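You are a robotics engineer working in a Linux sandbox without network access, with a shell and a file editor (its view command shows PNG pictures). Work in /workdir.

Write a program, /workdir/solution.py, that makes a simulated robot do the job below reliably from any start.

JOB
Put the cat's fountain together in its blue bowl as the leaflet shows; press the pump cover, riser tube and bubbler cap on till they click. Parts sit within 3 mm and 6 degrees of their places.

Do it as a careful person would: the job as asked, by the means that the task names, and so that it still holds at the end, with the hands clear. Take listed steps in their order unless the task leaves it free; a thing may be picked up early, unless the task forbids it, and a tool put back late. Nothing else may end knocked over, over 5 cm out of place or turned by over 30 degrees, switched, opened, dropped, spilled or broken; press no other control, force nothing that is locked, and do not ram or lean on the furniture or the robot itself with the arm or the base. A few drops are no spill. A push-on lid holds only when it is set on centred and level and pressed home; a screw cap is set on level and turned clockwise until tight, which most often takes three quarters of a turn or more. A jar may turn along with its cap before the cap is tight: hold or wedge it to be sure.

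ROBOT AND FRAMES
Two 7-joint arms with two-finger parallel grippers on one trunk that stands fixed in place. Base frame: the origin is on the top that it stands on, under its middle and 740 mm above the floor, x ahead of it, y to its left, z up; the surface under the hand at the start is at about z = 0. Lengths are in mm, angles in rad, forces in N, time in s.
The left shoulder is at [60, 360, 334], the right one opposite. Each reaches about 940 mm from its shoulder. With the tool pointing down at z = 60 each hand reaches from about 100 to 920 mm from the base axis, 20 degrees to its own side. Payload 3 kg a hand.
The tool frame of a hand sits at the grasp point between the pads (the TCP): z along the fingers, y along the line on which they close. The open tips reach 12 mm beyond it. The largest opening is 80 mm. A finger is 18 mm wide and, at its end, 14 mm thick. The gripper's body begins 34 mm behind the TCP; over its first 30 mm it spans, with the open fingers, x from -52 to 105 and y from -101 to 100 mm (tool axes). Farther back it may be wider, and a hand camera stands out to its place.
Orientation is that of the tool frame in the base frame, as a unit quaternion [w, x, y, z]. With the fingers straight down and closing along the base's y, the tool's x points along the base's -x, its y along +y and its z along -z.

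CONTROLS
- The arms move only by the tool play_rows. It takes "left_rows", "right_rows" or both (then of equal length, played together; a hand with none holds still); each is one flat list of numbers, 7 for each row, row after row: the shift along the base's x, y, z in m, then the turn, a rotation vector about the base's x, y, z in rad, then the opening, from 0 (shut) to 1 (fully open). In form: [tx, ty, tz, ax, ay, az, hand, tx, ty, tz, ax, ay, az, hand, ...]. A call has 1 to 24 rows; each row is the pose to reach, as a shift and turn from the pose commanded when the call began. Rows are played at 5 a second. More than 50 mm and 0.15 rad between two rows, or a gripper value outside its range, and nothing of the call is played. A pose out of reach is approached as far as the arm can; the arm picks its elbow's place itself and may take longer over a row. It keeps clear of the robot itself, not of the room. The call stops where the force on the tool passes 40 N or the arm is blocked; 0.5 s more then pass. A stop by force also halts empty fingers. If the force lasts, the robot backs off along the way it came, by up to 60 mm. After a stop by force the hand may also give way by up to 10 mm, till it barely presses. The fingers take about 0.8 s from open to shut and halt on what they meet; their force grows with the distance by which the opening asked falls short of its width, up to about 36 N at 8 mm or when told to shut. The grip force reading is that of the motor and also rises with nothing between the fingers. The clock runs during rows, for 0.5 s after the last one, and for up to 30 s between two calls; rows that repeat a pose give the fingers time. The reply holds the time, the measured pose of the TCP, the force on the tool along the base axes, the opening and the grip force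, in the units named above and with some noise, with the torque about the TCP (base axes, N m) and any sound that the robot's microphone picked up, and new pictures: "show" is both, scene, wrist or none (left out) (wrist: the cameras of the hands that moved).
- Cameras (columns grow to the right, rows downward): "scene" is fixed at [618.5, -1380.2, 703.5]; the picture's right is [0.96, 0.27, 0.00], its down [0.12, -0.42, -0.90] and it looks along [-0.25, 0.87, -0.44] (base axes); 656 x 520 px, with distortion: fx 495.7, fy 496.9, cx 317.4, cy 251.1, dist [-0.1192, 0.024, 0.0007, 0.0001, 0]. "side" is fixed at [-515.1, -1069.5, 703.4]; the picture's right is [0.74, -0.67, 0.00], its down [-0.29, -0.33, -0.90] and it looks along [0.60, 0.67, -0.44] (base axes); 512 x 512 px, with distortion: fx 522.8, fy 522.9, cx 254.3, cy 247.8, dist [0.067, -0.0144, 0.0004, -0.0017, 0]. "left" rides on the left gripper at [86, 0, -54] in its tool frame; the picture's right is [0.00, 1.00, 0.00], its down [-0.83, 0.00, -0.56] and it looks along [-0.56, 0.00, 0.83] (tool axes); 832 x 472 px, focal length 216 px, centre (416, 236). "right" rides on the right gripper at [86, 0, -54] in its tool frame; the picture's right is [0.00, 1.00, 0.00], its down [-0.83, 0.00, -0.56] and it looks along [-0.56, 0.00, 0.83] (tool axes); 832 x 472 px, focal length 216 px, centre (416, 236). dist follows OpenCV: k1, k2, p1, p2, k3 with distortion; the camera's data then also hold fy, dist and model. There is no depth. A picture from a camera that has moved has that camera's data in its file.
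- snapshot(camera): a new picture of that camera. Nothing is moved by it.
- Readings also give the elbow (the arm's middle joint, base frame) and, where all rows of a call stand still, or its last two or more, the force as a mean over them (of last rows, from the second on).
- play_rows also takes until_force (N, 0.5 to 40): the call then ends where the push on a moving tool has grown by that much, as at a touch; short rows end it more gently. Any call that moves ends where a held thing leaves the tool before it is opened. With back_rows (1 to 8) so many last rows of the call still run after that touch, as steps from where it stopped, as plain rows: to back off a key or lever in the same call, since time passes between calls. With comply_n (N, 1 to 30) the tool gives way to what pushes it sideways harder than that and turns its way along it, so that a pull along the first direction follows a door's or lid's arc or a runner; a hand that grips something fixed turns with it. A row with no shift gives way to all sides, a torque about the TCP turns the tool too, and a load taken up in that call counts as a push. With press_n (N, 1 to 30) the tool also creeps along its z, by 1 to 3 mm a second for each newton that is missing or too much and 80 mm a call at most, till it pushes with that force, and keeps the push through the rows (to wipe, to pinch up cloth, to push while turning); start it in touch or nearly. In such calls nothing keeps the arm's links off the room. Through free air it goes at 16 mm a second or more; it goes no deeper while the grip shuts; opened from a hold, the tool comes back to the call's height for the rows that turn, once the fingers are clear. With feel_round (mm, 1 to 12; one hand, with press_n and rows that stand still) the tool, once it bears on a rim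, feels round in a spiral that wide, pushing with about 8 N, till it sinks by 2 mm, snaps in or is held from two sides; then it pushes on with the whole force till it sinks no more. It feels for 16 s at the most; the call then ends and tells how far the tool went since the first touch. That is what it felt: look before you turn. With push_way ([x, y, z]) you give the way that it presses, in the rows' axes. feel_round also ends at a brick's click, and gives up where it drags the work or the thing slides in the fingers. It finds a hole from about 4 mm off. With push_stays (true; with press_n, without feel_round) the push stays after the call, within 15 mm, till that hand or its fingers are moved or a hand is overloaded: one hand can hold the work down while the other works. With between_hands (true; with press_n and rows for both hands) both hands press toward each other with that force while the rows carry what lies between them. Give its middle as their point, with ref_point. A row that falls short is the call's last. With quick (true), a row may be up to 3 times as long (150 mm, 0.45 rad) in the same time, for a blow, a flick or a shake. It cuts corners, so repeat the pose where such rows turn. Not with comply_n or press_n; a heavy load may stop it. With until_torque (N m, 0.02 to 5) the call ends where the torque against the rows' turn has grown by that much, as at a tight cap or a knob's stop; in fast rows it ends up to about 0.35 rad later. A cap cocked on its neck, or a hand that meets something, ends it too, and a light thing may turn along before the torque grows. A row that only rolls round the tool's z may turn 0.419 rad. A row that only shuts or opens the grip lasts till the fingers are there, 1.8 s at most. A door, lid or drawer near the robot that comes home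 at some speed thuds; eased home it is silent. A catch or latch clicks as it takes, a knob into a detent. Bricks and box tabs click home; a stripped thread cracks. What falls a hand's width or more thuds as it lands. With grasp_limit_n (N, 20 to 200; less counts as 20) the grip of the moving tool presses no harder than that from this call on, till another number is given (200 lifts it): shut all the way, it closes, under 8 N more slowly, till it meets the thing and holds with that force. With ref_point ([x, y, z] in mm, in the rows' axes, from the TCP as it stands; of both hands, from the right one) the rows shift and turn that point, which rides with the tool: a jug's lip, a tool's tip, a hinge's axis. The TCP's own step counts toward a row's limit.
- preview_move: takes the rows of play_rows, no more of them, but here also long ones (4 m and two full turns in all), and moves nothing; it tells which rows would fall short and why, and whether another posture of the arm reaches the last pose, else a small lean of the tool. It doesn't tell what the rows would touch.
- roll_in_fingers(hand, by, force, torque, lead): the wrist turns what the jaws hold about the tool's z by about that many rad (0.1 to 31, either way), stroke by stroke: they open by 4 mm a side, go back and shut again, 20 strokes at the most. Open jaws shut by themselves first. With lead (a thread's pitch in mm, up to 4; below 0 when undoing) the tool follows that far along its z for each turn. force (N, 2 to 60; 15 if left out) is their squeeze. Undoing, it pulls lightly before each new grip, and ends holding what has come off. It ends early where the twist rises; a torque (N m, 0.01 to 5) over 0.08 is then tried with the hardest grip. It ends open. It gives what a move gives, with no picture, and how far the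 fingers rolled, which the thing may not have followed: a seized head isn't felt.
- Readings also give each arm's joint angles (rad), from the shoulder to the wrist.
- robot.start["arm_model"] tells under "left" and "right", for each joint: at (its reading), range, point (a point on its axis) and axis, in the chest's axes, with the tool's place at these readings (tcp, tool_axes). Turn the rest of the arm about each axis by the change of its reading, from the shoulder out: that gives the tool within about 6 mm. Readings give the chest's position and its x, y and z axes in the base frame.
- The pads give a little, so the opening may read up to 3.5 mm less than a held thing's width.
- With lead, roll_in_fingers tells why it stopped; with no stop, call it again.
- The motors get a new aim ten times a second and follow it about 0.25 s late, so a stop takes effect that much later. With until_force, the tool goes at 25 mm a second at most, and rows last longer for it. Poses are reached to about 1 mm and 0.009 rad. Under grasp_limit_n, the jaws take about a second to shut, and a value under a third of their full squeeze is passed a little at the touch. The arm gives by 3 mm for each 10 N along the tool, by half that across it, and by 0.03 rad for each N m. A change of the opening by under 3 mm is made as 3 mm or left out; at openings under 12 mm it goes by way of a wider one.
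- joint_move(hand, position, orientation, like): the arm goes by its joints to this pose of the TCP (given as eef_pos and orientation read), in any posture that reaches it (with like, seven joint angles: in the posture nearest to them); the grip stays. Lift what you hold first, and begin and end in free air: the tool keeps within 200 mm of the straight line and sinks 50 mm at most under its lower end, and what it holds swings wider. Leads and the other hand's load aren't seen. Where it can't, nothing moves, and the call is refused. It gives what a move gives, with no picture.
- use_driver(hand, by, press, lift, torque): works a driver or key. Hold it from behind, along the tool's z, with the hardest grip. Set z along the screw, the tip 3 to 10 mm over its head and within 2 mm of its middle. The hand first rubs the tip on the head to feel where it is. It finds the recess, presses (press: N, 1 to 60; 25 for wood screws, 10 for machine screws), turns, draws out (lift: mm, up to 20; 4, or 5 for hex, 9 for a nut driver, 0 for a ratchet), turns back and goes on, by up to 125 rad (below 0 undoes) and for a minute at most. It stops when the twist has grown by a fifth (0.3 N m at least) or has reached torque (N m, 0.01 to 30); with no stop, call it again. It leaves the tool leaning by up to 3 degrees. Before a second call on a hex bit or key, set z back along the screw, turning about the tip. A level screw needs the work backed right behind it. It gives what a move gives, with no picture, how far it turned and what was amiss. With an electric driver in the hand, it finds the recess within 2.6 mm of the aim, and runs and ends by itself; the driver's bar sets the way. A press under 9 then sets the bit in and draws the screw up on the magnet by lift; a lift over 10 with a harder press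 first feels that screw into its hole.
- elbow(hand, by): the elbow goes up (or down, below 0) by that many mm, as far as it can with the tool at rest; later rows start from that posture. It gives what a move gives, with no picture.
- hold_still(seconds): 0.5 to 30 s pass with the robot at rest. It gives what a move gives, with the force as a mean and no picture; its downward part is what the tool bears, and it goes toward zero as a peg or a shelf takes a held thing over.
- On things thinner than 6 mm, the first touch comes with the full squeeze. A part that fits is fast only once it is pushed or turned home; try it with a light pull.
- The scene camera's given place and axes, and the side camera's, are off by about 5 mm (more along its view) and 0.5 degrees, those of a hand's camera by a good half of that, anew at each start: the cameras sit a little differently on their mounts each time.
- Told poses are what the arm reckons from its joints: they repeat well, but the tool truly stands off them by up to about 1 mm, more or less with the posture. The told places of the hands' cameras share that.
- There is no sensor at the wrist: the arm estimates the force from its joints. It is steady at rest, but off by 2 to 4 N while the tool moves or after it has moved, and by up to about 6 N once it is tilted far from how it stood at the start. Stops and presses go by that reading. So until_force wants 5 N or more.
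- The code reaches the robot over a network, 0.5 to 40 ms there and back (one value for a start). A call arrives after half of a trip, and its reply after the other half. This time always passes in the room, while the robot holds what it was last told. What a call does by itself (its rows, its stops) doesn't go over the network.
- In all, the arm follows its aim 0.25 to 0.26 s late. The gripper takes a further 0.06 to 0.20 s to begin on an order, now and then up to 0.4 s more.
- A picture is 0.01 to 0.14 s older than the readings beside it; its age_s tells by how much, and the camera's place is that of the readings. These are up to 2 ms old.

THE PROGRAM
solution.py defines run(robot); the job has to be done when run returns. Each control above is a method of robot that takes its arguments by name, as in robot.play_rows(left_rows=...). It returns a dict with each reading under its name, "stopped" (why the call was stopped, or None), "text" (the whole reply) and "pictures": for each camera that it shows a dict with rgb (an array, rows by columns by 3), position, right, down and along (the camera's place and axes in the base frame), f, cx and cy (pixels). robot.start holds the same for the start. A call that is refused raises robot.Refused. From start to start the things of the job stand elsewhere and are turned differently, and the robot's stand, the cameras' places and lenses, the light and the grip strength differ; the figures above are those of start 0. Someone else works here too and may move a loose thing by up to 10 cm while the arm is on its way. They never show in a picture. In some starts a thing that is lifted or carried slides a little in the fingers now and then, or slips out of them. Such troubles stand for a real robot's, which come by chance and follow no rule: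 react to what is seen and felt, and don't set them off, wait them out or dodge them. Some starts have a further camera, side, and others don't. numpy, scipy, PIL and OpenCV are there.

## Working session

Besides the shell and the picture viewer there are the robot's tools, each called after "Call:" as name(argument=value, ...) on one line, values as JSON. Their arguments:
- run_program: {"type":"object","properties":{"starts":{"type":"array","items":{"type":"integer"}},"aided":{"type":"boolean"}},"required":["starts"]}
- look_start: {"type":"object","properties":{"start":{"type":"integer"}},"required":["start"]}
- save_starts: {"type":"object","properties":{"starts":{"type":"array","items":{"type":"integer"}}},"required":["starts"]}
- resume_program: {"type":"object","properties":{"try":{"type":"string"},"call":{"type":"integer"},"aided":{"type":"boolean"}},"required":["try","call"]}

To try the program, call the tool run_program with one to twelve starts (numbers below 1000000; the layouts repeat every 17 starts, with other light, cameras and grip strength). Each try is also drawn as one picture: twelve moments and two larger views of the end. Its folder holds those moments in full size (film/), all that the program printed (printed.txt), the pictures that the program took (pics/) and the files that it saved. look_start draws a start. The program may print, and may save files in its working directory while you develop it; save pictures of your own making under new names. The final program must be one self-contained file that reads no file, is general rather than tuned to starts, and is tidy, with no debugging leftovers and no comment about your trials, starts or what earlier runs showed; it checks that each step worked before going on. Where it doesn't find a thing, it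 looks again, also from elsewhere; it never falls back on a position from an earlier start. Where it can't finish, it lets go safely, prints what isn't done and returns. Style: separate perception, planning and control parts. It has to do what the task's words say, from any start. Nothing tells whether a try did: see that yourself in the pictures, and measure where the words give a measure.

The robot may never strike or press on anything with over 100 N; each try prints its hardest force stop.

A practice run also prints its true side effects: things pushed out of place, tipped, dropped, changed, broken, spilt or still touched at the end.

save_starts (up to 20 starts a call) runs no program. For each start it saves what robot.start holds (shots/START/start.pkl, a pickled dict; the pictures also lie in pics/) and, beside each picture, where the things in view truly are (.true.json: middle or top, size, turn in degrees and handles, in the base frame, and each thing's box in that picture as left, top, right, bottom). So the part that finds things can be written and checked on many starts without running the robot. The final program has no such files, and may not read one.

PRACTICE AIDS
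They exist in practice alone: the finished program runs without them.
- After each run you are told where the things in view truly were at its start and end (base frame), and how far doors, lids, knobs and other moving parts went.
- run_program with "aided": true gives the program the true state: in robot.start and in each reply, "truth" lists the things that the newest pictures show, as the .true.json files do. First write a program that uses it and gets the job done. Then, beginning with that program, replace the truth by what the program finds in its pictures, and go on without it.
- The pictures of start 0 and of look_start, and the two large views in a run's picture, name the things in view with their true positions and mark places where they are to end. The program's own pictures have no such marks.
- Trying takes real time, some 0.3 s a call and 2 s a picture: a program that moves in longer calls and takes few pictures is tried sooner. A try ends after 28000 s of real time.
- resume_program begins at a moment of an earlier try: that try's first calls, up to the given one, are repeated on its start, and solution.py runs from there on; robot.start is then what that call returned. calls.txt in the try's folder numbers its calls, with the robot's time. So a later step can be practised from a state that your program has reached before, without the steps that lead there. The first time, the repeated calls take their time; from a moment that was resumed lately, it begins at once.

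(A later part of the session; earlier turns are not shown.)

Call:
run_program(starts=[463,464,465,466,467,468,469,470,471,472,473,474])

```text
start 463: the program ran to its end; ended at 484 s after 338 calls; force stops 0; side effects: none; picture: runs/057_start463/film.png
truly, at the start (base frame, mm): fountain bowl middle [310.0, -350.0, 30.0], turned -90.0 degrees; pump motor middle [269.0, -221.0, 11.0], turned -97.0 degrees; impeller middle [143.0, -429.0, 18.0], turned -124.0 degrees; foam sleeve middle [222.0, -570.0, 13.0], turned -95.0 degrees; filter holder middle [375.0, -560.0, 11.0], turned -65.0 degrees; charcoal cartridge middle [149.0, -549.0, 8.0], turned -73.0 degrees; charcoal cartridge middle [148.0, -724.0, 8.0], turned -120.0 degrees; drinking disc middle [392.0, -137.0, 11.0], turned -86.0 degrees; spout cup middle [220.0, -71.0, 14.0], turned -93.0 degrees; pump cover middle [233.0, -164.0, 15.0], turned -102.0 degrees; riser tube middle [328.0, -719.0, 35.0], turned -89.0 degrees; bubbler cap middle [303.0, -775.0, 8.0], turned -75.0 degrees; impeller stand middle [143.0, -429.0, 6.0], turned -124.0 degrees; fountain leaflet middle [604.0, -414.0, 133.0], turned -90.0 degrees; white clothespin middle [235.0, 15.0, 8.0], turned 14.0 degrees
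truly, at the end (base frame, mm): fountain bowl middle [312.0, -350.0, 30.0], turned -91.0 degrees; foam sleeve middle [312.0, -350.0, 19.0], turned -60.0 degrees; filter holder middle [313.0, -350.0, 47.0], turned 90.0 degrees; charcoal cartridge middle [312.0, -405.0, 47.0], turned -47.0 degrees; charcoal cartridge middle [313.0, -294.0, 47.0], turned -120.0 degrees; drinking disc middle [313.0, -351.0, 65.0], turned -147.0 degrees; spout cup middle [313.0, -351.0, 90.0], turned -106.0 degrees; pump cover middle [313.0, -351.0, 39.0], turned -161.0 degrees; riser tube middle [313.0, -351.0, 78.0], turned -177.0 degrees; bubbler cap middle [313.0, -351.0, 113.0], turned 120.0 degrees; yellow t-shirt middle [416.0, 261.0, 2.0], its own corners (two of the hem, then the upper outer ends) [[166.0, 398.0, 2.0], [207.0, 67.0, 2.0], [561.0, 24.0, 3.0], [499.0, 525.0, 3.0]], the middle of its top edge [617.0, 285.0, 2.0], 100% lying open; fountain leaflet middle [604.0, -414.0, 133.0], turned -90.0 degrees; impeller stand middle [144.0, -429.0, 6.0], turned -124.0 degrees; white clothespin middle [235.0, 15.0, 8.0], turned 14.0 degrees; folded blue t-shirt middle [448.0, 672.0, 31.0], turned -89.0 degrees; folded green t-shirt middle [446.0, 675.0, 10.0], turned -91.0 degrees
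foam sleeve: the right arm refused a move: row 1 steps farther than a row can; nothing moved
The fountain is assembled.

start 464: the program ran to its end; ended at 627 s after 381 calls; force stops 0; side effects: none; picture: runs/057_start464/film.png
truly, at the start (base frame, mm): fountain bowl middle [310.0, -350.0, 30.0], turned -90.0 degrees; pump motor middle [180.0, -285.0, 11.0], turned -86.0 degrees; impeller middle [154.0, -489.0, 18.0], turned -73.0 degrees; foam sleeve middle [195.0, -562.0, 13.0], turned -85.0 degrees; filter holder middle [375.0, -560.0, 11.0], turned -65.0 degrees; charcoal cartridge middle [218.0, -635.0, 8.0], turned -81.0 degrees; charcoal cartridge middle [192.0, -708.0, 8.0], turned -84.0 degrees; drinking disc middle [370.0, -134.0, 11.0], turned -92.0 degrees; spout cup middle [106.0, -156.0, 14.0], turned -111.0 degrees; pump cover middle [228.0, -172.0, 15.0], turned -71.0 degrees; riser tube middle [429.0, -715.0, 35.0], turned -114.0 degrees; bubbler cap middle [388.0, -757.0, 8.0], turned -81.0 degrees; fountain leaflet middle [603.0, -378.0, 133.0], turned -90.0 degrees; impeller stand middle [154.0, -489.0, 6.0], turned -73.0 degrees; white clothespin middle [235.0, 15.0, 8.0], turned 14.0 degrees
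truly, at the end (base frame, mm): fountain bowl middle [310.0, -351.0, 30.0], turned -91.0 degrees; pump motor middle [310.0, -351.0, 17.0], turned -73.0 degrees; impeller middle [311.0, -351.0, 25.0], turned -29.0 degrees; foam sleeve middle [309.0, -351.0, 19.0], turned -38.0 degrees; filter holder middle [309.0, -351.0, 47.0], turned -90.0 degrees; charcoal cartridge middle [309.0, -296.0, 47.0], turned -92.0 degrees; charcoal cartridge middle [309.0, -406.0, 47.0], turned 26.0 degrees; drinking disc middle [311.0, -352.0, 65.0], turned -92.0 degrees; spout cup middle [311.0, -351.0, 90.0], turned -111.0 degrees; pump cover middle [310.0, -351.0, 39.0], turned -145.0 degrees; riser tube middle [310.0, -351.0, 78.0], turned 141.0 degrees; bubbler cap middle [310.0, -351.0, 113.0], turned -156.0 degrees; yellow t-shirt middle [416.0, 261.0, 2.0], its own corners (two of the hem, then the upper outer ends) [[166.0, 398.0, 2.0], [207.0, 67.0, 2.0], [561.0, 24.0, 3.0], [499.0, 525.0, 3.0]], the middle of its top edge [617.0, 285.0, 2.0], 100% lying open; impeller stand middle [154.0, -489.0, 6.0], turned -73.0 degrees; white clothespin middle [235.0, 15.0, 8.0], turned 14.0 degrees; fountain leaflet middle [603.0, -378.0, 133.0], turned -90.0 degrees
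spout cup: it is not where it was seen
The fountain is assembled.

start 465: the program ran to its end; ended at 376 s after 258 calls; force stops 0; side effects: none; picture: runs/057_start465/film.png
truly, at the start (base frame, mm): fountain bowl middle [311.0, -349.0, 30.0], turned -90.0 degrees; pump motor middle [268.0, -153.0, 11.0], turned -87.0 degrees; impeller middle [167.0, -494.0, 18.0], turned -110.0 degrees; foam sleeve middle [213.0, -579.0, 13.0], turned -87.0 degrees; filter holder middle [375.0, -560.0, 11.0], turned -65.0 degrees; charcoal cartridge middle [129.0, -559.0, 8.0], turned -75.0 degrees; charcoal cartridge middle [177.0, -726.0, 8.0], turned -99.0 degrees; drinking disc middle [394.0, -135.0, 11.0], turned -94.0 degrees; spout cup middle [141.0, -66.0, 14.0], turned -77.0 degrees; pump cover middle [151.0, -191.0, 15.0], turned -125.0 degrees; riser tube middle [402.0, -712.0, 35.0], turned -120.0 degrees; bubbler cap middle [205.0, -779.0, 8.0], turned -102.0 degrees; fountain leaflet middle [607.0, -278.0, 133.0], turned -90.0 degrees; yellow t-shirt middle [416.0, 261.0, 2.0], its own corners (two of the hem, then the upper outer ends) [[166.0, 398.0, 2.0], [207.0, 67.0, 2.0], [561.0, 24.0, 3.0], [499.0, 525.0, 3.0]], the middle of its top edge [617.0, 285.0, 2.0], 100% lying open; white clothespin middle [235.0, 15.0, 8.0], turned 14.0 degrees
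truly, at the end (base frame, mm): fountain bowl middle [311.0, -349.0, 30.0], turned -90.0 degrees; impeller middle [311.0, -348.0, 25.0], turned -15.0 degrees; foam sleeve middle [311.0, -349.0, 19.0], turned -26.0 degrees; filter holder middle [311.0, -348.0, 47.0], turned -90.0 degrees; charcoal cartridge middle [312.0, -293.0, 47.0], turned -175.0 degrees; charcoal cartridge middle [311.0, -404.0, 47.0], turned 42.0 degrees; drinking disc middle [312.0, -348.0, 65.0], turned -80.0 degrees; spout cup middle [311.0, -349.0, 90.0], turned 164.0 degrees; pump cover middle [311.0, -349.0, 39.0], turned 175.0 degrees; riser tube middle [311.0, -349.0, 78.0], turned 132.0 degrees; bubbler cap middle [311.0, -349.0, 113.0], turned -162.0 degrees; yellow t-shirt middle [416.0, 261.0, 2.0], its own corners (two of the hem, then the upper outer ends) [[166.0, 398.0, 2.0], [207.0, 67.0, 2.0], [561.0, 24.0, 3.0], [499.0, 525.0, 3.0]], the middle of its top edge [617.0, 285.0, 2.0], 100% lying open; impeller stand middle [167.0, -494.0, 6.0], turned -110.0 degrees; white clothespin middle [235.0, 15.0, 8.0], turned 14.0 degrees; folded blue t-shirt middle [448.0, 672.0, 31.0], turned -89.0 degrees; folded green t-shirt middle [446.0, 675.0, 10.0], turned -91.0 degrees
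The fountain is assembled.

start 466: the program ran to its end; ended at 472 s after 316 calls; force stops 0; side effects: none; picture: runs/057_start466/film.png
truly, at the start (base frame, mm): fountain bowl middle [310.0, -350.0, 30.0], turned -90.0 degrees; pump motor middle [148.0, -236.0, 11.0], turned -108.0 degrees; impeller middle [172.0, -438.0, 18.0], turned -122.0 degrees; foam sleeve middle [218.0, -574.0, 13.0], turned -89.0 degrees; filter holder middle [375.0, -560.0, 11.0], turned -65.0 degrees; charcoal cartridge middle [141.0, -525.0, 8.0], turned -83.0 degrees; charcoal cartridge middle [123.0, -706.0, 8.0], turned -99.0 degrees; drinking disc middle [366.0, -132.0, 11.0], turned -90.0 degrees; spout cup middle [100.0, -112.0, 14.0], turned -55.0 degrees; pump cover middle [215.0, -175.0, 15.0], turned -100.0 degrees; riser tube middle [240.0, -703.0, 35.0], turned -64.0 degrees; bubbler cap middle [384.0, -754.0, 8.0], turned -74.0 degrees; white clothespin middle [235.0, 15.0, 8.0], turned 14.0 degrees; fountain leaflet middle [604.0, -400.0, 133.0], turned -90.0 degrees; yellow t-shirt middle [416.0, 261.0, 2.0], its own corners (two of the hem, then the upper outer ends) [[166.0, 398.0, 2.0], [207.0, 67.0, 2.0], [561.0, 24.0, 3.0], [499.0, 525.0, 3.0]], the middle of its top edge [617.0, 285.0, 2.0], 100% lying open; impeller stand middle [172.0, -438.0, 6.0], turned -122.0 degrees
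truly, at the end (base frame, mm): fountain bowl middle [310.0, -350.0, 30.0], turned -90.0 degrees; foam sleeve middle [310.0, -349.0, 19.0], turned -29.0 degrees; filter holder middle [310.0, -350.0, 47.0], turned -90.0 degrees; charcoal cartridge middle [309.0, -295.0, 47.0], turned 37.0 degrees; charcoal cartridge middle [310.0, -405.0, 47.0], turned 11.0 degrees; drinking disc middle [310.0, -349.0, 65.0], turned -90.0 degrees; spout cup middle [310.0, -349.0, 90.0], turned -15.0 degrees; pump cover middle [310.0, -350.0, 39.0], turned -178.0 degrees; riser tube middle [310.0, -350.0, 78.0], turned -153.0 degrees; bubbler cap middle [310.0, -350.0, 113.0], turned -130.0 degrees; yellow t-shirt middle [416.0, 261.0, 2.0], its own corners (two of the hem, then the upper outer ends) [[166.0, 398.0, 2.0], [207.0, 67.0, 2.0], [561.0, 24.0, 3.0], [499.0, 525.0, 3.0]], the middle of its top edge [617.0, 285.0, 2.0], 100% lying open; impeller stand middle [172.0, -439.0, 6.0], turned -122.0 degrees; fountain leaflet middle [604.0, -400.0, 133.0], turned -90.0 degrees; white clothespin middle [235.0, 15.0, 8.0], turned 14.0 degrees; folded blue t-shirt middle [448.0, 672.0, 31.0], turned -89.0 degrees; folded green t-shirt middle [446.0, 675.0, 10.0], turned -91.0 degrees
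The fountain is assembled.

start 467: the program ran to its end; ended at 447 s after 296 calls; force stops 0; side effects: none; picture: runs/057_start467/film.png
truly, at the start (base frame, mm): fountain bowl middle [310.0, -450.0, 30.0], turned -90.0 degrees; pump motor middle [192.0, -302.0, 11.0], turned -80.0 degrees; impeller middle [157.0, -527.0, 18.0], turned -101.0 degrees; foam sleeve middle [170.0, -605.0, 13.0], turned -74.0 degrees; filter holder middle [375.0, -660.0, 11.0], turned -65.0 degrees; charcoal cartridge middle [158.0, -754.0, 8.0], turned -113.0 degrees; charcoal cartridge middle [154.0, -688.0, 8.0], turned -93.0 degrees; drinking disc middle [381.0, -233.0, 11.0], turned -88.0 degrees; spout cup middle [106.0, -207.0, 14.0], turned -96.0 degrees; pump cover middle [251.0, -292.0, 15.0], turned -63.0 degrees; riser tube middle [234.0, -746.0, 35.0], turned -58.0 degrees; bubbler cap middle [283.0, -852.0, 8.0], turned -98.0 degrees; yellow t-shirt middle [416.0, 161.0, 2.0], its own corners (two of the hem, then the upper outer ends) [[166.0, 298.0, 2.0], [207.0, -33.0, 2.0], [561.0, -76.0, 3.0], [499.0, 425.0, 3.0]], the middle of its top edge [617.0, 185.0, 2.0], 100% lying open; impeller stand middle [157.0, -527.0, 6.0], turned -101.0 degrees; white clothespin middle [235.0, -85.0, 8.0], turned 14.0 degrees
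truly, at the end (base frame, mm): fountain bowl middle [310.0, -450.0, 30.0], turned -90.0 degrees; pump motor middle [311.0, -450.0, 17.0], turned -146.0 degrees; impeller middle [310.0, -450.0, 25.0], turned -1.0 degrees; foam sleeve middle [309.0, -450.0, 19.0], turned -55.0 degrees; filter holder middle [310.0, -450.0, 47.0], turned -90.0 degrees; charcoal cartridge middle [310.0, -395.0, 47.0], turned -108.0 degrees; charcoal cartridge middle [310.0, -505.0, 47.0], turned 17.0 degrees; drinking disc middle [310.0, -450.0, 65.0], turned -165.0 degrees; spout cup middle [310.0, -450.0, 90.0], turned -171.0 degrees; riser tube middle [311.0, -450.0, 78.0], turned -162.0 degrees; bubbler cap middle [311.0, -450.0, 113.0], turned -167.0 degrees; yellow t-shirt middle [416.0, 161.0, 2.0], its own corners (two of the hem, then the upper outer ends) [[166.0, 298.0, 2.0], [207.0, -33.0, 2.0], [561.0, -76.0, 3.0], [499.0, 425.0, 3.0]], the middle of its top edge [617.0, 185.0, 2.0], 100% lying open; impeller stand middle [157.0, -527.0, 6.0], turned -101.0 degrees; fountain leaflet middle [604.0, -500.0, 133.0], turned -90.0 degrees; folded blue t-shirt middle [448.0, 572.0, 31.0], turned -89.0 degrees; folded green t-shirt middle [446.0, 575.0, 10.0], turned -91.0 degrees
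The fountain is assembled.

start 468: the program ran to its end; ended at 454 s after 302 calls; force stops 0; side effects: none; picture: runs/057_start468/film.png
truly, at the start (base frame, mm): fountain bowl middle [310.0, -350.0, 30.0], turned -90.0 degrees; pump motor middle [191.0, -205.0, 11.0], turned -91.0 degrees; impeller middle [134.0, -442.0, 18.0], turned -120.0 degrees; foam sleeve middle [201.0, -554.0, 13.0], turned -92.0 degrees; filter holder middle [375.0, -560.0, 11.0], turned -65.0 degrees; charcoal cartridge middle [94.0, -526.0, 8.0], turned -88.0 degrees; charcoal cartridge middle [172.0, -724.0, 8.0], turned -78.0 degrees; drinking disc middle [398.0, -126.0, 11.0], turned -91.0 degrees; spout cup middle [206.0, -83.0, 14.0], turned -106.0 degrees; pump cover middle [132.0, -228.0, 15.0], turned -78.0 degrees; riser tube middle [382.0, -728.0, 35.0], turned -85.0 degrees; bubbler cap middle [319.0, -799.0, 8.0], turned -90.0 degrees; fountain leaflet middle [604.0, -400.0, 133.0], turned -90.0 degrees
truly, at the end (base frame, mm): fountain bowl middle [310.0, -350.0, 30.0], turned -90.0 degrees; pump motor middle [311.0, -350.0, 17.0], turned -150.0 degrees; foam sleeve middle [309.0, -350.0, 19.0], turned -47.0 degrees; filter holder middle [310.0, -350.0, 47.0], turned -90.0 degrees; charcoal cartridge middle [310.0, -295.0, 47.0], turned 52.0 degrees; charcoal cartridge middle [310.0, -405.0, 47.0], turned 32.0 degrees; drinking disc middle [310.0, -350.0, 65.0], turned -77.0 degrees; spout cup middle [311.0, -350.0, 90.0], turned -166.0 degrees; pump cover middle [311.0, -350.0, 39.0], turned -52.0 degrees; riser tube middle [311.0, -350.0, 78.0], turned 169.0 degrees; bubbler cap middle [311.0, -350.0, 113.0], turned -135.0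 degrees; yellow t-shirt middle [416.0, 261.0, 2.0], its own corners (two of the hem, then the upper outer ends) [[166.0, 398.0, 2.0], [207.0, 67.0, 2.0], [561.0, 24.0, 3.0], [499.0, 525.0, 3.0]], the middle of its top edge [617.0, 285.0, 2.0], 100% lying open; impeller stand middle [134.0, -442.0, 6.0], turned -120.0 degrees; fountain leaflet middle [604.0, -400.0, 133.0], turned -90.0 degrees; white clothespin middle [235.0, 15.0, 8.0], turned 14.0 degrees; folded blue t-shirt middle [448.0, 672.0, 31.0], turned -89.0 degrees
The fountain is assembled.

start 469: the program ran to its end; ended at 433 s after 282 calls; force stops 0; side effects: none; picture: runs/057_start469/film.png
truly, at the start (base frame, mm): fountain bowl middle [355.0, -347.0, 30.0], turned -92.0 degrees; pump motor middle [135.0, -254.0, 11.0], turned -117.0 degrees; impeller middle [164.0, -478.0, 18.0], turned -110.0 degrees; foam sleeve middle [202.0, -559.0, 13.0], turned -99.0 degrees; filter holder middle [375.0, -560.0, 11.0], turned -65.0 degrees; charcoal cartridge middle [179.0, -629.0, 8.0], turned -100.0 degrees; charcoal cartridge middle [232.0, -727.0, 8.0], turned -112.0 degrees; drinking disc middle [396.0, -141.0, 11.0], turned -86.0 degrees; spout cup middle [152.0, -129.0, 14.0], turned -119.0 degrees; pump cover middle [239.0, -181.0, 15.0], turned -102.0 degrees; riser tube middle [339.0, -744.0, 35.0], turned -76.0 degrees; bubbler cap middle [349.0, -796.0, 8.0], turned -95.0 degrees; impeller stand middle [164.0, -478.0, 6.0], turned -110.0 degrees; fountain leaflet middle [604.0, -388.0, 133.0], turned -90.0 degrees
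truly, at the end (base frame, mm): fountain bowl middle [355.0, -347.0, 30.0], turned -92.0 degrees; foam sleeve middle [355.0, -346.0, 19.0], turned 22.0 degrees; filter holder middle [356.0, -347.0, 47.0], turned -90.0 degrees; charcoal cartridge middle [355.0, -402.0, 47.0], turned 25.0 degrees; charcoal cartridge middle [356.0, -292.0, 47.0], turned 123.0 degrees; drinking disc middle [356.0, -347.0, 65.0], turned 124.0 degrees; spout cup middle [356.0, -347.0, 90.0], turned -119.0 degrees; pump cover middle [356.0, -347.0, 39.0], turned -70.0 degrees; riser tube middle [356.0, -347.0, 78.0], turned -77.0 degrees; bubbler cap middle [356.0, -347.0, 113.0], turned -80.0 degrees; yellow t-shirt middle [416.0, 261.0, 2.0], its own corners (two of the hem, then the upper outer ends) [[166.0, 398.0, 2.0], [207.0, 67.0, 2.0], [561.0, 24.0, 3.0], [499.0, 525.0, 3.0]], the middle of its top edge [617.0, 285.0, 2.0], 100% lying open; impeller stand middle [164.0, -478.0, 6.0], turned -110.0 degrees; white clothespin middle [235.0, 15.0, 8.0], turned 14.0 degrees; fountain leaflet middle [604.0, -388.0, 133.0], turned -90.0 degrees; folded blue t-shirt middle [448.0, 672.0, 31.0], turned -89.0 degrees; folded green t-shirt middle [446.0, 675.0, 10.0], turned -91.0 degrees
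drinking disc: the right arm was stopped on its way: stopped (right hand): the held thing left the tool; the commanded pose is now the measured one
The fountain is assembled.

start 470: the program ran to its end; ended at 417 s after 272 calls; force stops 1, the hardest at 40 N; side effects: none; picture: runs/057_start470/film.png
truly, at the start (base frame, mm): fountain bowl middle [334.0, -395.0, 30.0], turned -87.0 degrees; pump motor middle [198.0, -351.0, 11.0], turned -105.0 degrees; impeller middle [189.0, -500.0, 18.0], turned -75.0 degrees; foam sleeve middle [211.0, -607.0, 13.0], turned -69.0 degrees; filter holder middle [375.0, -610.0, 11.0], turned -65.0 degrees; charcoal cartridge middle [118.0, -597.0, 8.0], turned -73.0 degrees; charcoal cartridge middle [173.0, -723.0, 8.0], turned -81.0 degrees; drinking disc middle [379.0, -168.0, 11.0], turned -98.0 degrees; spout cup middle [140.0, -215.0, 14.0], turned -54.0 degrees; pump cover middle [223.0, -204.0, 15.0], turned -63.0 degrees; riser tube middle [285.0, -761.0, 35.0], turned -67.0 degrees; bubbler cap middle [264.0, -843.0, 8.0], turned -94.0 degrees; impeller stand middle [189.0, -500.0, 6.0], turned -75.0 degrees
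truly, at the end (base frame, mm): fountain bowl middle [335.0, -395.0, 30.0], turned -87.0 degrees; pump motor middle [335.0, -395.0, 17.0], turned 91.0 degrees; impeller middle [336.0, -395.0, 25.0], turned 121.0 degrees; foam sleeve middle [335.0, -395.0, 19.0], turned -9.0 degrees; filter holder middle [335.0, -395.0, 47.0], turned -89.0 degrees; charcoal cartridge middle [334.0, -340.0, 47.0], turned -8.0 degrees; charcoal cartridge middle [336.0, -451.0, 47.0], turned 30.0 degrees; drinking disc middle [335.0, -395.0, 65.0], turned 122.0 degrees; spout cup middle [335.0, -395.0, 90.0], turned -84.0 degrees; pump cover middle [335.0, -395.0, 39.0], turned -138.0 degrees; riser tube middle [335.0, -395.0, 78.0], turned -157.0 degrees; bubbler cap middle [335.0, -395.0, 113.0], turned -153.0 degrees; yellow t-shirt middle [416.0, 211.0, 2.0], its own corners (two of the hem, then the upper outer ends) [[166.0, 348.0, 2.0], [207.0, 17.0, 2.0], [561.0, -26.0, 3.0], [499.0, 475.0, 3.0]], the middle of its top edge [617.0, 235.0, 2.0], 100% lying open; impeller stand middle [189.0, -500.0, 6.0], turned -75.0 degrees; fountain leaflet middle [605.0, -460.0, 133.0], turned -91.0 degrees; folded blue t-shirt middle [448.0, 622.0, 31.0], turned -89.0 degrees
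The fountain is assembled.

start 471: the program ran to its end; ended at 448 s after 302 calls; force stops 0; side effects: none; picture: runs/057_start471/film.png
truly, at the start (base frame, mm): fountain bowl middle [312.0, -346.0, 30.0], turned -89.0 degrees; pump motor middle [179.0, -295.0, 11.0], turned -69.0 degrees; impeller middle [197.0, -480.0, 18.0], turned -86.0 degrees; foam sleeve middle [225.0, -563.0, 13.0], turned -90.0 degrees; filter holder middle [375.0, -560.0, 11.0], turned -65.0 degrees; charcoal cartridge middle [143.0, -654.0, 8.0], turned -121.0 degrees; charcoal cartridge middle [175.0, -751.0, 8.0], turned -65.0 degrees; drinking disc middle [367.0, -126.0, 11.0], turned -91.0 degrees; spout cup middle [136.0, -82.0, 14.0], turned -105.0 degrees; pump cover middle [175.0, -227.0, 15.0], turned -98.0 degrees; riser tube middle [168.0, -581.0, 35.0], turned -80.0 degrees; bubbler cap middle [390.0, -725.0, 8.0], turned -87.0 degrees; fountain leaflet middle [604.0, -400.0, 133.0], turned -90.0 degrees; impeller stand middle [197.0, -480.0, 6.0], turned -86.0 degrees
truly, at the end (base frame, mm): fountain bowl middle [313.0, -347.0, 30.0], turned -89.0 degrees; pump motor middle [313.0, -346.0, 17.0], turned 7.0 degrees; impeller middle [314.0, -346.0, 25.0], turned 48.0 degrees; foam sleeve middle [312.0, -347.0, 19.0], turned -90.0 degrees; filter holder middle [313.0, -346.0, 47.0], turned -90.0 degrees; charcoal cartridge middle [313.0, -402.0, 47.0], turned -11.0 degrees; charcoal cartridge middle [313.0, -291.0, 47.0], turned -59.0 degrees; drinking disc middle [313.0, -346.0, 65.0], turned -90.0 degrees; spout cup middle [313.0, -346.0, 90.0], turned 120.0 degrees; pump cover middle [313.0, -346.0, 39.0], turned -69.0 degrees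; riser tube middle [313.0, -346.0, 78.0], turned -19.0 degrees; bubbler cap middle [313.0, -346.0, 113.0], turned -147.0 degrees; yellow t-shirt middle [416.0, 261.0, 2.0], its own corners (two of the hem, then the upper outer ends) [[166.0, 398.0, 2.0], [207.0, 67.0, 2.0], [561.0, 24.0, 3.0], [499.0, 525.0, 3.0]], the middle of its top edge [617.0, 285.0, 2.0], 100% lying open; impeller stand middle [197.0, -480.0, 6.0], turned -86.0 degrees; fountain leaflet middle [604.0, -400.0, 133.0], turned -90.0 degrees; white clothespin middle [235.0, 15.0, 8.0], turned 14.0 degrees
The fountain is assembled.

start 472: the program ran to its end; ended at 482 s after 340 calls; force stops 0; side effects: none; picture: runs/057_start472/film.png
truly, at the start (base frame, mm): fountain bowl middle [314.0, -348.0, 30.0], turned -89.0 degrees; pump motor middle [143.0, -249.0, 11.0], turned -121.0 degrees; impeller middle [221.0, -487.0, 18.0], turned -81.0 degrees; foam sleeve middle [225.0, -563.0, 13.0], turned -90.0 degrees; filter holder middle [375.0, -560.0, 11.0], turned -65.0 degrees; charcoal cartridge middle [146.0, -512.0, 8.0], turned -84.0 degrees; charcoal cartridge middle [183.0, -635.0, 8.0], turned -106.0 degrees; drinking disc middle [392.0, -137.0, 11.0], turned -100.0 degrees; spout cup middle [114.0, -116.0, 14.0], turned -102.0 degrees; pump cover middle [226.0, -116.0, 15.0], turned -88.0 degrees; riser tube middle [188.0, -726.0, 35.0], turned -110.0 degrees; bubbler cap middle [281.0, -782.0, 8.0], turned -96.0 degrees; white clothespin middle [235.0, 15.0, 8.0], turned 14.0 degrees; yellow t-shirt middle [416.0, 261.0, 2.0], its own corners (two of the hem, then the upper outer ends) [[166.0, 398.0, 2.0], [207.0, 67.0, 2.0], [561.0, 24.0, 3.0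], [499.0, 525.0, 3.0]], the middle of its top edge [617.0, 285.0, 2.0], 100% lying open; fountain leaflet middle [604.0, -400.0, 133.0], turned -90.0 degrees; impeller stand middle [221.0, -487.0, 6.0], turned -81.0 degrees
truly, at the end (base frame, mm): fountain bowl middle [314.0, -348.0, 30.0], turned -89.0 degrees; foam sleeve middle [314.0, -347.0, 19.0], turned -56.0 degrees; filter holder middle [314.0, -348.0, 47.0], turned -89.0 degrees; charcoal cartridge middle [313.0, -292.0, 47.0], turned 41.0 degrees; charcoal cartridge middle [315.0, -402.0, 47.0], turned -18.0 degrees; drinking disc middle [314.0, -348.0, 65.0], turned -85.0 degrees; spout cup middle [315.0, -348.0, 90.0], turned 93.0 degrees; pump cover middle [314.0, -347.0, 39.0], turned -164.0 degrees; riser tube middle [314.0, -347.0, 78.0], turned 176.0 degrees; bubbler cap middle [314.0, -347.0, 113.0], turned -157.0 degrees; yellow t-shirt middle [416.0, 261.0, 2.0], its own corners (two of the hem, then the upper outer ends) [[166.0, 398.0, 2.0], [207.0, 67.0, 2.0], [561.0, 24.0, 3.0], [499.0, 525.0, 3.0]], the middle of its top edge [617.0, 285.0, 2.0], 100% lying open; impeller stand middle [222.0, -488.0, 6.0], turned -81.0 degrees; fountain leaflet middle [604.0, -400.0, 133.0], turned -90.0 degrees; white clothespin middle [235.0, 15.0, 8.0], turned 14.0 degrees; folded blue t-shirt middle [448.0, 672.0, 31.0], turned -89.0 degrees; folded green t-shirt middle [446.0, 675.0, 10.0], turned -91.0 degrees
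foam sleeve: the right arm refused a move: row 1 steps farther than a row can; nothing moved
filter holder: the right arm was stopped on its way: stopped (right hand): the held thing left the tool; the commanded pose is now the measured one
The fountain is assembled.

start 473: the program ran to its end; ended at 475 s after 314 calls; force stops 0; side effects: none; picture: runs/057_start473/film.png
truly, at the start (base frame, mm): fountain bowl middle [310.0, -350.0, 30.0], turned -90.0 degrees; pump motor middle [154.0, -266.0, 11.0], turned -105.0 degrees; impeller middle [152.0, -415.0, 18.0], turned -96.0 degrees; foam sleeve middle [203.0, -546.0, 13.0], turned -100.0 degrees; filter holder middle [375.0, -560.0, 11.0], turned -65.0 degrees; charcoal cartridge middle [194.0, -631.0, 8.0], turned -87.0 degrees; charcoal cartridge middle [105.0, -701.0, 8.0], turned -107.0 degrees; drinking disc middle [378.0, -125.0, 11.0], turned -83.0 degrees; spout cup middle [111.0, -103.0, 14.0], turned -91.0 degrees; pump cover middle [207.0, -198.0, 15.0], turned -56.0 degrees; riser tube middle [212.0, -701.0, 35.0], turned -109.0 degrees; bubbler cap middle [222.0, -764.0, 8.0], turned -108.0 degrees; fountain leaflet middle [607.0, -403.0, 133.0], turned -90.0 degrees; impeller stand middle [152.0, -415.0, 6.0], turned -96.0 degrees; white clothespin middle [235.0, 15.0, 8.0], turned 14.0 degrees
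truly, at the end (base frame, mm): fountain bowl middle [395.0, -307.0, 30.0], turned -91.0 degrees; impeller middle [395.0, -307.0, 25.0], turned -144.0 degrees; foam sleeve middle [394.0, -307.0, 19.0], turned 5.0 degrees; filter holder middle [395.0, -307.0, 47.0], turned -91.0 degrees; charcoal cartridge middle [394.0, -363.0, 47.0], turned 32.0 degrees; charcoal cartridge middle [395.0, -252.0, 47.0], turned 132.0 degrees; drinking disc middle [396.0, -307.0, 65.0], turned 142.0 degrees; spout cup middle [395.0, -307.0, 90.0], turned 59.0 degrees; pump cover middle [395.0, -307.0, 39.0], turned -7.0 degrees; riser tube middle [395.0, -307.0, 78.0], turned -94.0 degrees; bubbler cap middle [395.0, -307.0, 113.0], turned -61.0 degrees; yellow t-shirt middle [416.0, 261.0, 2.0], its own corners (two of the hem, then the upper outer ends) [[166.0, 398.0, 2.0], [207.0, 67.0, 2.0], [561.0, 24.0, 3.0], [499.0, 525.0, 3.0]], the middle of its top edge [617.0, 285.0, 2.0], 100% lying open; fountain leaflet middle [607.0, -403.0, 133.0], turned -90.0 degrees; impeller stand middle [153.0, -415.0, 6.0], turned -96.0 degrees; white clothespin middle [235.0, 15.0, 8.0], turned 14.0 degrees; folded blue t-shirt middle [448.0, 672.0, 31.0], turned -89.0 degrees
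pump motor: the bowl is not where it was seen
The fountain is assembled.

start 474: the program ran to its end; ended at 463 s after 305 calls; force stops 0; side effects: none; picture: runs/057_start474/film.png
truly, at the start (base frame, mm): fountain bowl middle [330.0, -345.0, 30.0], turned -89.0 degrees; pump motor middle [193.0, -241.0, 11.0], turned -95.0 degrees; impeller middle [195.0, -394.0, 18.0], turned -81.0 degrees; foam sleeve middle [225.0, -563.0, 13.0], turned -90.0 degrees; filter holder middle [375.0, -560.0, 11.0], turned -65.0 degrees; charcoal cartridge middle [151.0, -511.0, 8.0], turned -59.0 degrees; charcoal cartridge middle [348.0, -735.0, 8.0], turned -107.0 degrees; drinking disc middle [383.0, -136.0, 11.0], turned -88.0 degrees; spout cup middle [185.0, -61.0, 14.0], turned -80.0 degrees; pump cover middle [215.0, -186.0, 15.0], turned -79.0 degrees; riser tube middle [216.0, -632.0, 35.0], turned -102.0 degrees; bubbler cap middle [237.0, -708.0, 8.0], turned -109.0 degrees; fountain leaflet middle [606.0, -379.0, 133.0], turned -90.0 degrees; white clothespin middle [235.0, 15.0, 8.0], turned 14.0 degrees; yellow t-shirt middle [416.0, 261.0, 2.0], its own corners (two of the hem, then the upper outer ends) [[166.0, 398.0, 2.0], [207.0, 67.0, 2.0], [561.0, 24.0, 3.0], [499.0, 525.0, 3.0]], the middle of its top edge [617.0, 285.0, 2.0], 100% lying open
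truly, at the end (base frame, mm): fountain bowl middle [327.0, -346.0, 30.0], turned -88.0 degrees; pump motor middle [328.0, -345.0, 17.0], turned -80.0 degrees; impeller middle [328.0, -345.0, 25.0], turned -13.0 degrees; foam sleeve middle [327.0, -345.0, 19.0], turned -18.0 degrees; filter holder middle [327.0, -345.0, 47.0], turned -89.0 degrees; charcoal cartridge middle [326.0, -290.0, 47.0], turned 157.0 degrees; charcoal cartridge middle [329.0, -400.0, 47.0], turned -6.0 degrees; drinking disc middle [327.0, -346.0, 65.0], turned -133.0 degrees; spout cup middle [328.0, -346.0, 90.0], turned -139.0 degrees; pump cover middle [328.0, -345.0, 39.0], turned -154.0 degrees; riser tube middle [328.0, -345.0, 78.0], turned -12.0 degrees; bubbler cap middle [328.0, -345.0, 113.0], turned 71.0 degrees; yellow t-shirt middle [416.0, 261.0, 2.0], its own corners (two of the hem, then the upper outer ends) [[166.0, 398.0, 2.0], [207.0, 67.0, 2.0], [561.0, 24.0, 3.0], [499.0, 525.0, 3.0]], the middle of its top edge [617.0, 285.0, 2.0], 100% lying open; impeller stand middle [195.0, -395.0, 6.0], turned -81.0 degrees; white clothespin middle [235.0, 15.0, 8.0], turned 14.0 degrees; fountain leaflet middle [606.0, -379.0, 133.0], turned -90.0 degrees
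The fountain is assembled.
```

```bash
cd /workdir && ls runs | tail -15 && cat runs/057_start463/printed.txt | head -50 && ls runs/057_start463 && wc -l runs/057_start463/calls.txt
```

```text
056_start460
056_start461
056_start462
057_start463
057_start464
057_start465
057_start466
057_start467
057_start468
057_start469
057_start470
057_start471
057_start472
057_start473
057_start474
foam sleeve: the right arm refused a move: row 1 steps farther than a row can; nothing moved
The fountain is assembled.
calls.txt
film
film.png
pics
printed.txt
solution.py
330 runs/057_start463/calls.txt
```

```bash
cd /workdir && cat src/e_control.py
```

```text
# ======================================================================================
# Control
# ======================================================================================

class Blocked(Exception):
    """The robot will not go to a posture."""

    def __init__(self, joints):
        super().__init__()
        self.joints = joints


class Arm:
    """Moves one arm and keeps its latest readings."""
    MOST_ROWS = 24
    GRIP_FORCE = 40

    def __init__(self, robot, side, readings):
        self.robot, self.side, self.readings = robot, side, readings
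        self.kinematics = Kinematics(robot.start["arm_model"][side], robot.start["chest position"])
        self.opening, self.clicks = self.width, 0

    def _reading(self, name):
        return np.array(self.readings[f"{self.side}_{name}"], float)

    @property
    def joints(self):
        return self._reading("joint angles")

    @property
    def width(self):
        return float(self._reading("grip_width"))

    @property
    def squeeze(self):
        return float(self._reading("gripper_force"))

    @property
    def balls(self):
        return arm_balls(self.kinematics, self.joints)

    @property
    def pose(self):
        turn = Rotation.from_quat(np.roll(self._reading("orientation"), -1))
        return Pose(self._reading("eef_pos"), turn.as_matrix())

    def _rows(self, poses):
        here, grip = self.pose, float(np.clip(self.opening / FULL_OPENING, 0, 1))
        rows = [np.r_[shift / 1000, turn, grip] for shift, turn in map(here.step_to, poses)]
        return {f"{self.side}_rows": np.concatenate(rows).tolist()}

    def _note(self, reply):
        self.readings.update(reply)
        self.clicks += bool(re.search(r"heard:.*(snap|click)", reply["text"]))
        return reply

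    def rest(self, seconds):
        self._note(self.robot.hold_still(seconds=seconds))

    def grips(self):
        """Whether the fingers press on something; a soft thing may give way for a moment, so they feel again."""
        for _ in range(3):
            if self.squeeze > 0.35:
                break
            self.rest(0.5)
        return self.width > 2 and self.squeeze > 0.35

    def _false_alarm(self, reply):
        """Whether a move was stopped for a lost load that is still in the fingers."""
        return "held thing left" in (reply["stopped"] or "") and self.grips()

    def play(self, poses, **options):
        """Lead the tool through poses, one row each."""
        try:
            return self._note(self.robot.play_rows(**self._rows(poses), **options))
        except self.robot.Refused as refusal:
            raise Trouble(f"the {self.side} arm refused a move: {refusal}") from refusal

    def follow(self, corners, spacing=15.0, **options):
        """Lead the tool straight from one pose to the next, until something stops it."""
        poses = [pose for a, b in zip([self.pose, *corners], corners) for pose in a.line_to(b, spacing)]
        while True:
            rows, poses = poses[:self.MOST_ROWS], poses[self.MOST_ROWS:]
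            reply = self.play(rows, **options)
            if self._false_alarm(reply):
                poses = rows[np.argmin([np.linalg.norm(row.at - self.pose.at) for row in rows]):][1:] + poses
            elif reply["stopped"]:
                return reply
            if not poses:
                return reply

    def press_till_click(self, before):
        """Push down ever harder, until more clicks have been heard than before."""
        for force in (17, 23, 30):
            if self.clicks == before:
                self.play([self.pose] * 8, press_n=force, push_way=[0, 0, -1])

    def move_joints(self, joints):
        """Go straight in joint space, in pieces short enough to keep the way known and to be accepted."""
        start = self.joints
        goals = list(np.linspace(joints, start, int(np.abs(joints - start)[:6].max() / 1.0) + 1, endpoint=False))
        while goals:
            pose = self.kinematics.tool(goals[-1])
            turn = np.roll(Rotation.from_matrix(pose.axes).as_quat(), 1)
            try:
                reply = self._note(self.robot.joint_move(
                    hand=self.side, position=pose.at.tolist(), orientation=turn.tolist(), like=goals[-1].tolist()))
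            except self.robot.Refused as refusal:
                if np.abs(goals[-1] - start).max() < 0.15:
                    raise Blocked(goals[-1]) from refusal
                goals.append((goals[-1] + start) / 2)
                continue
            if self._false_alarm(reply):
                continue
            if reply["stopped"]:
                raise Trouble(f"the {self.side} arm was stopped on its way: {reply['stopped']}")
            start = goals.pop()

    def set_opening(self, opening, **options):
        self.opening = opening
        return self.play([self.pose], **options)

    def grasp(self, opening=0):
        self.set_opening(opening, grasp_limit_n=self.GRIP_FORCE)

    def grasp_softly(self, opening):
        """Close on a soft thing only so far; whether it comes to lie quietly in the fingers."""
        self.grasp(opening)
        widths, steady = [], True
        for seconds in (2.0, 0.5, 0.5):
            self.rest(seconds)
            widths.append(self.width)
            steady &= 0.7 < self.squeeze < 2.7 + 0.4 * (opening - self.width)
        return steady and np.ptp(widths) < 0.6

    def snapshot(self):
        return self.robot.snapshot(camera=self.side)["pictures"][self.side]
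```

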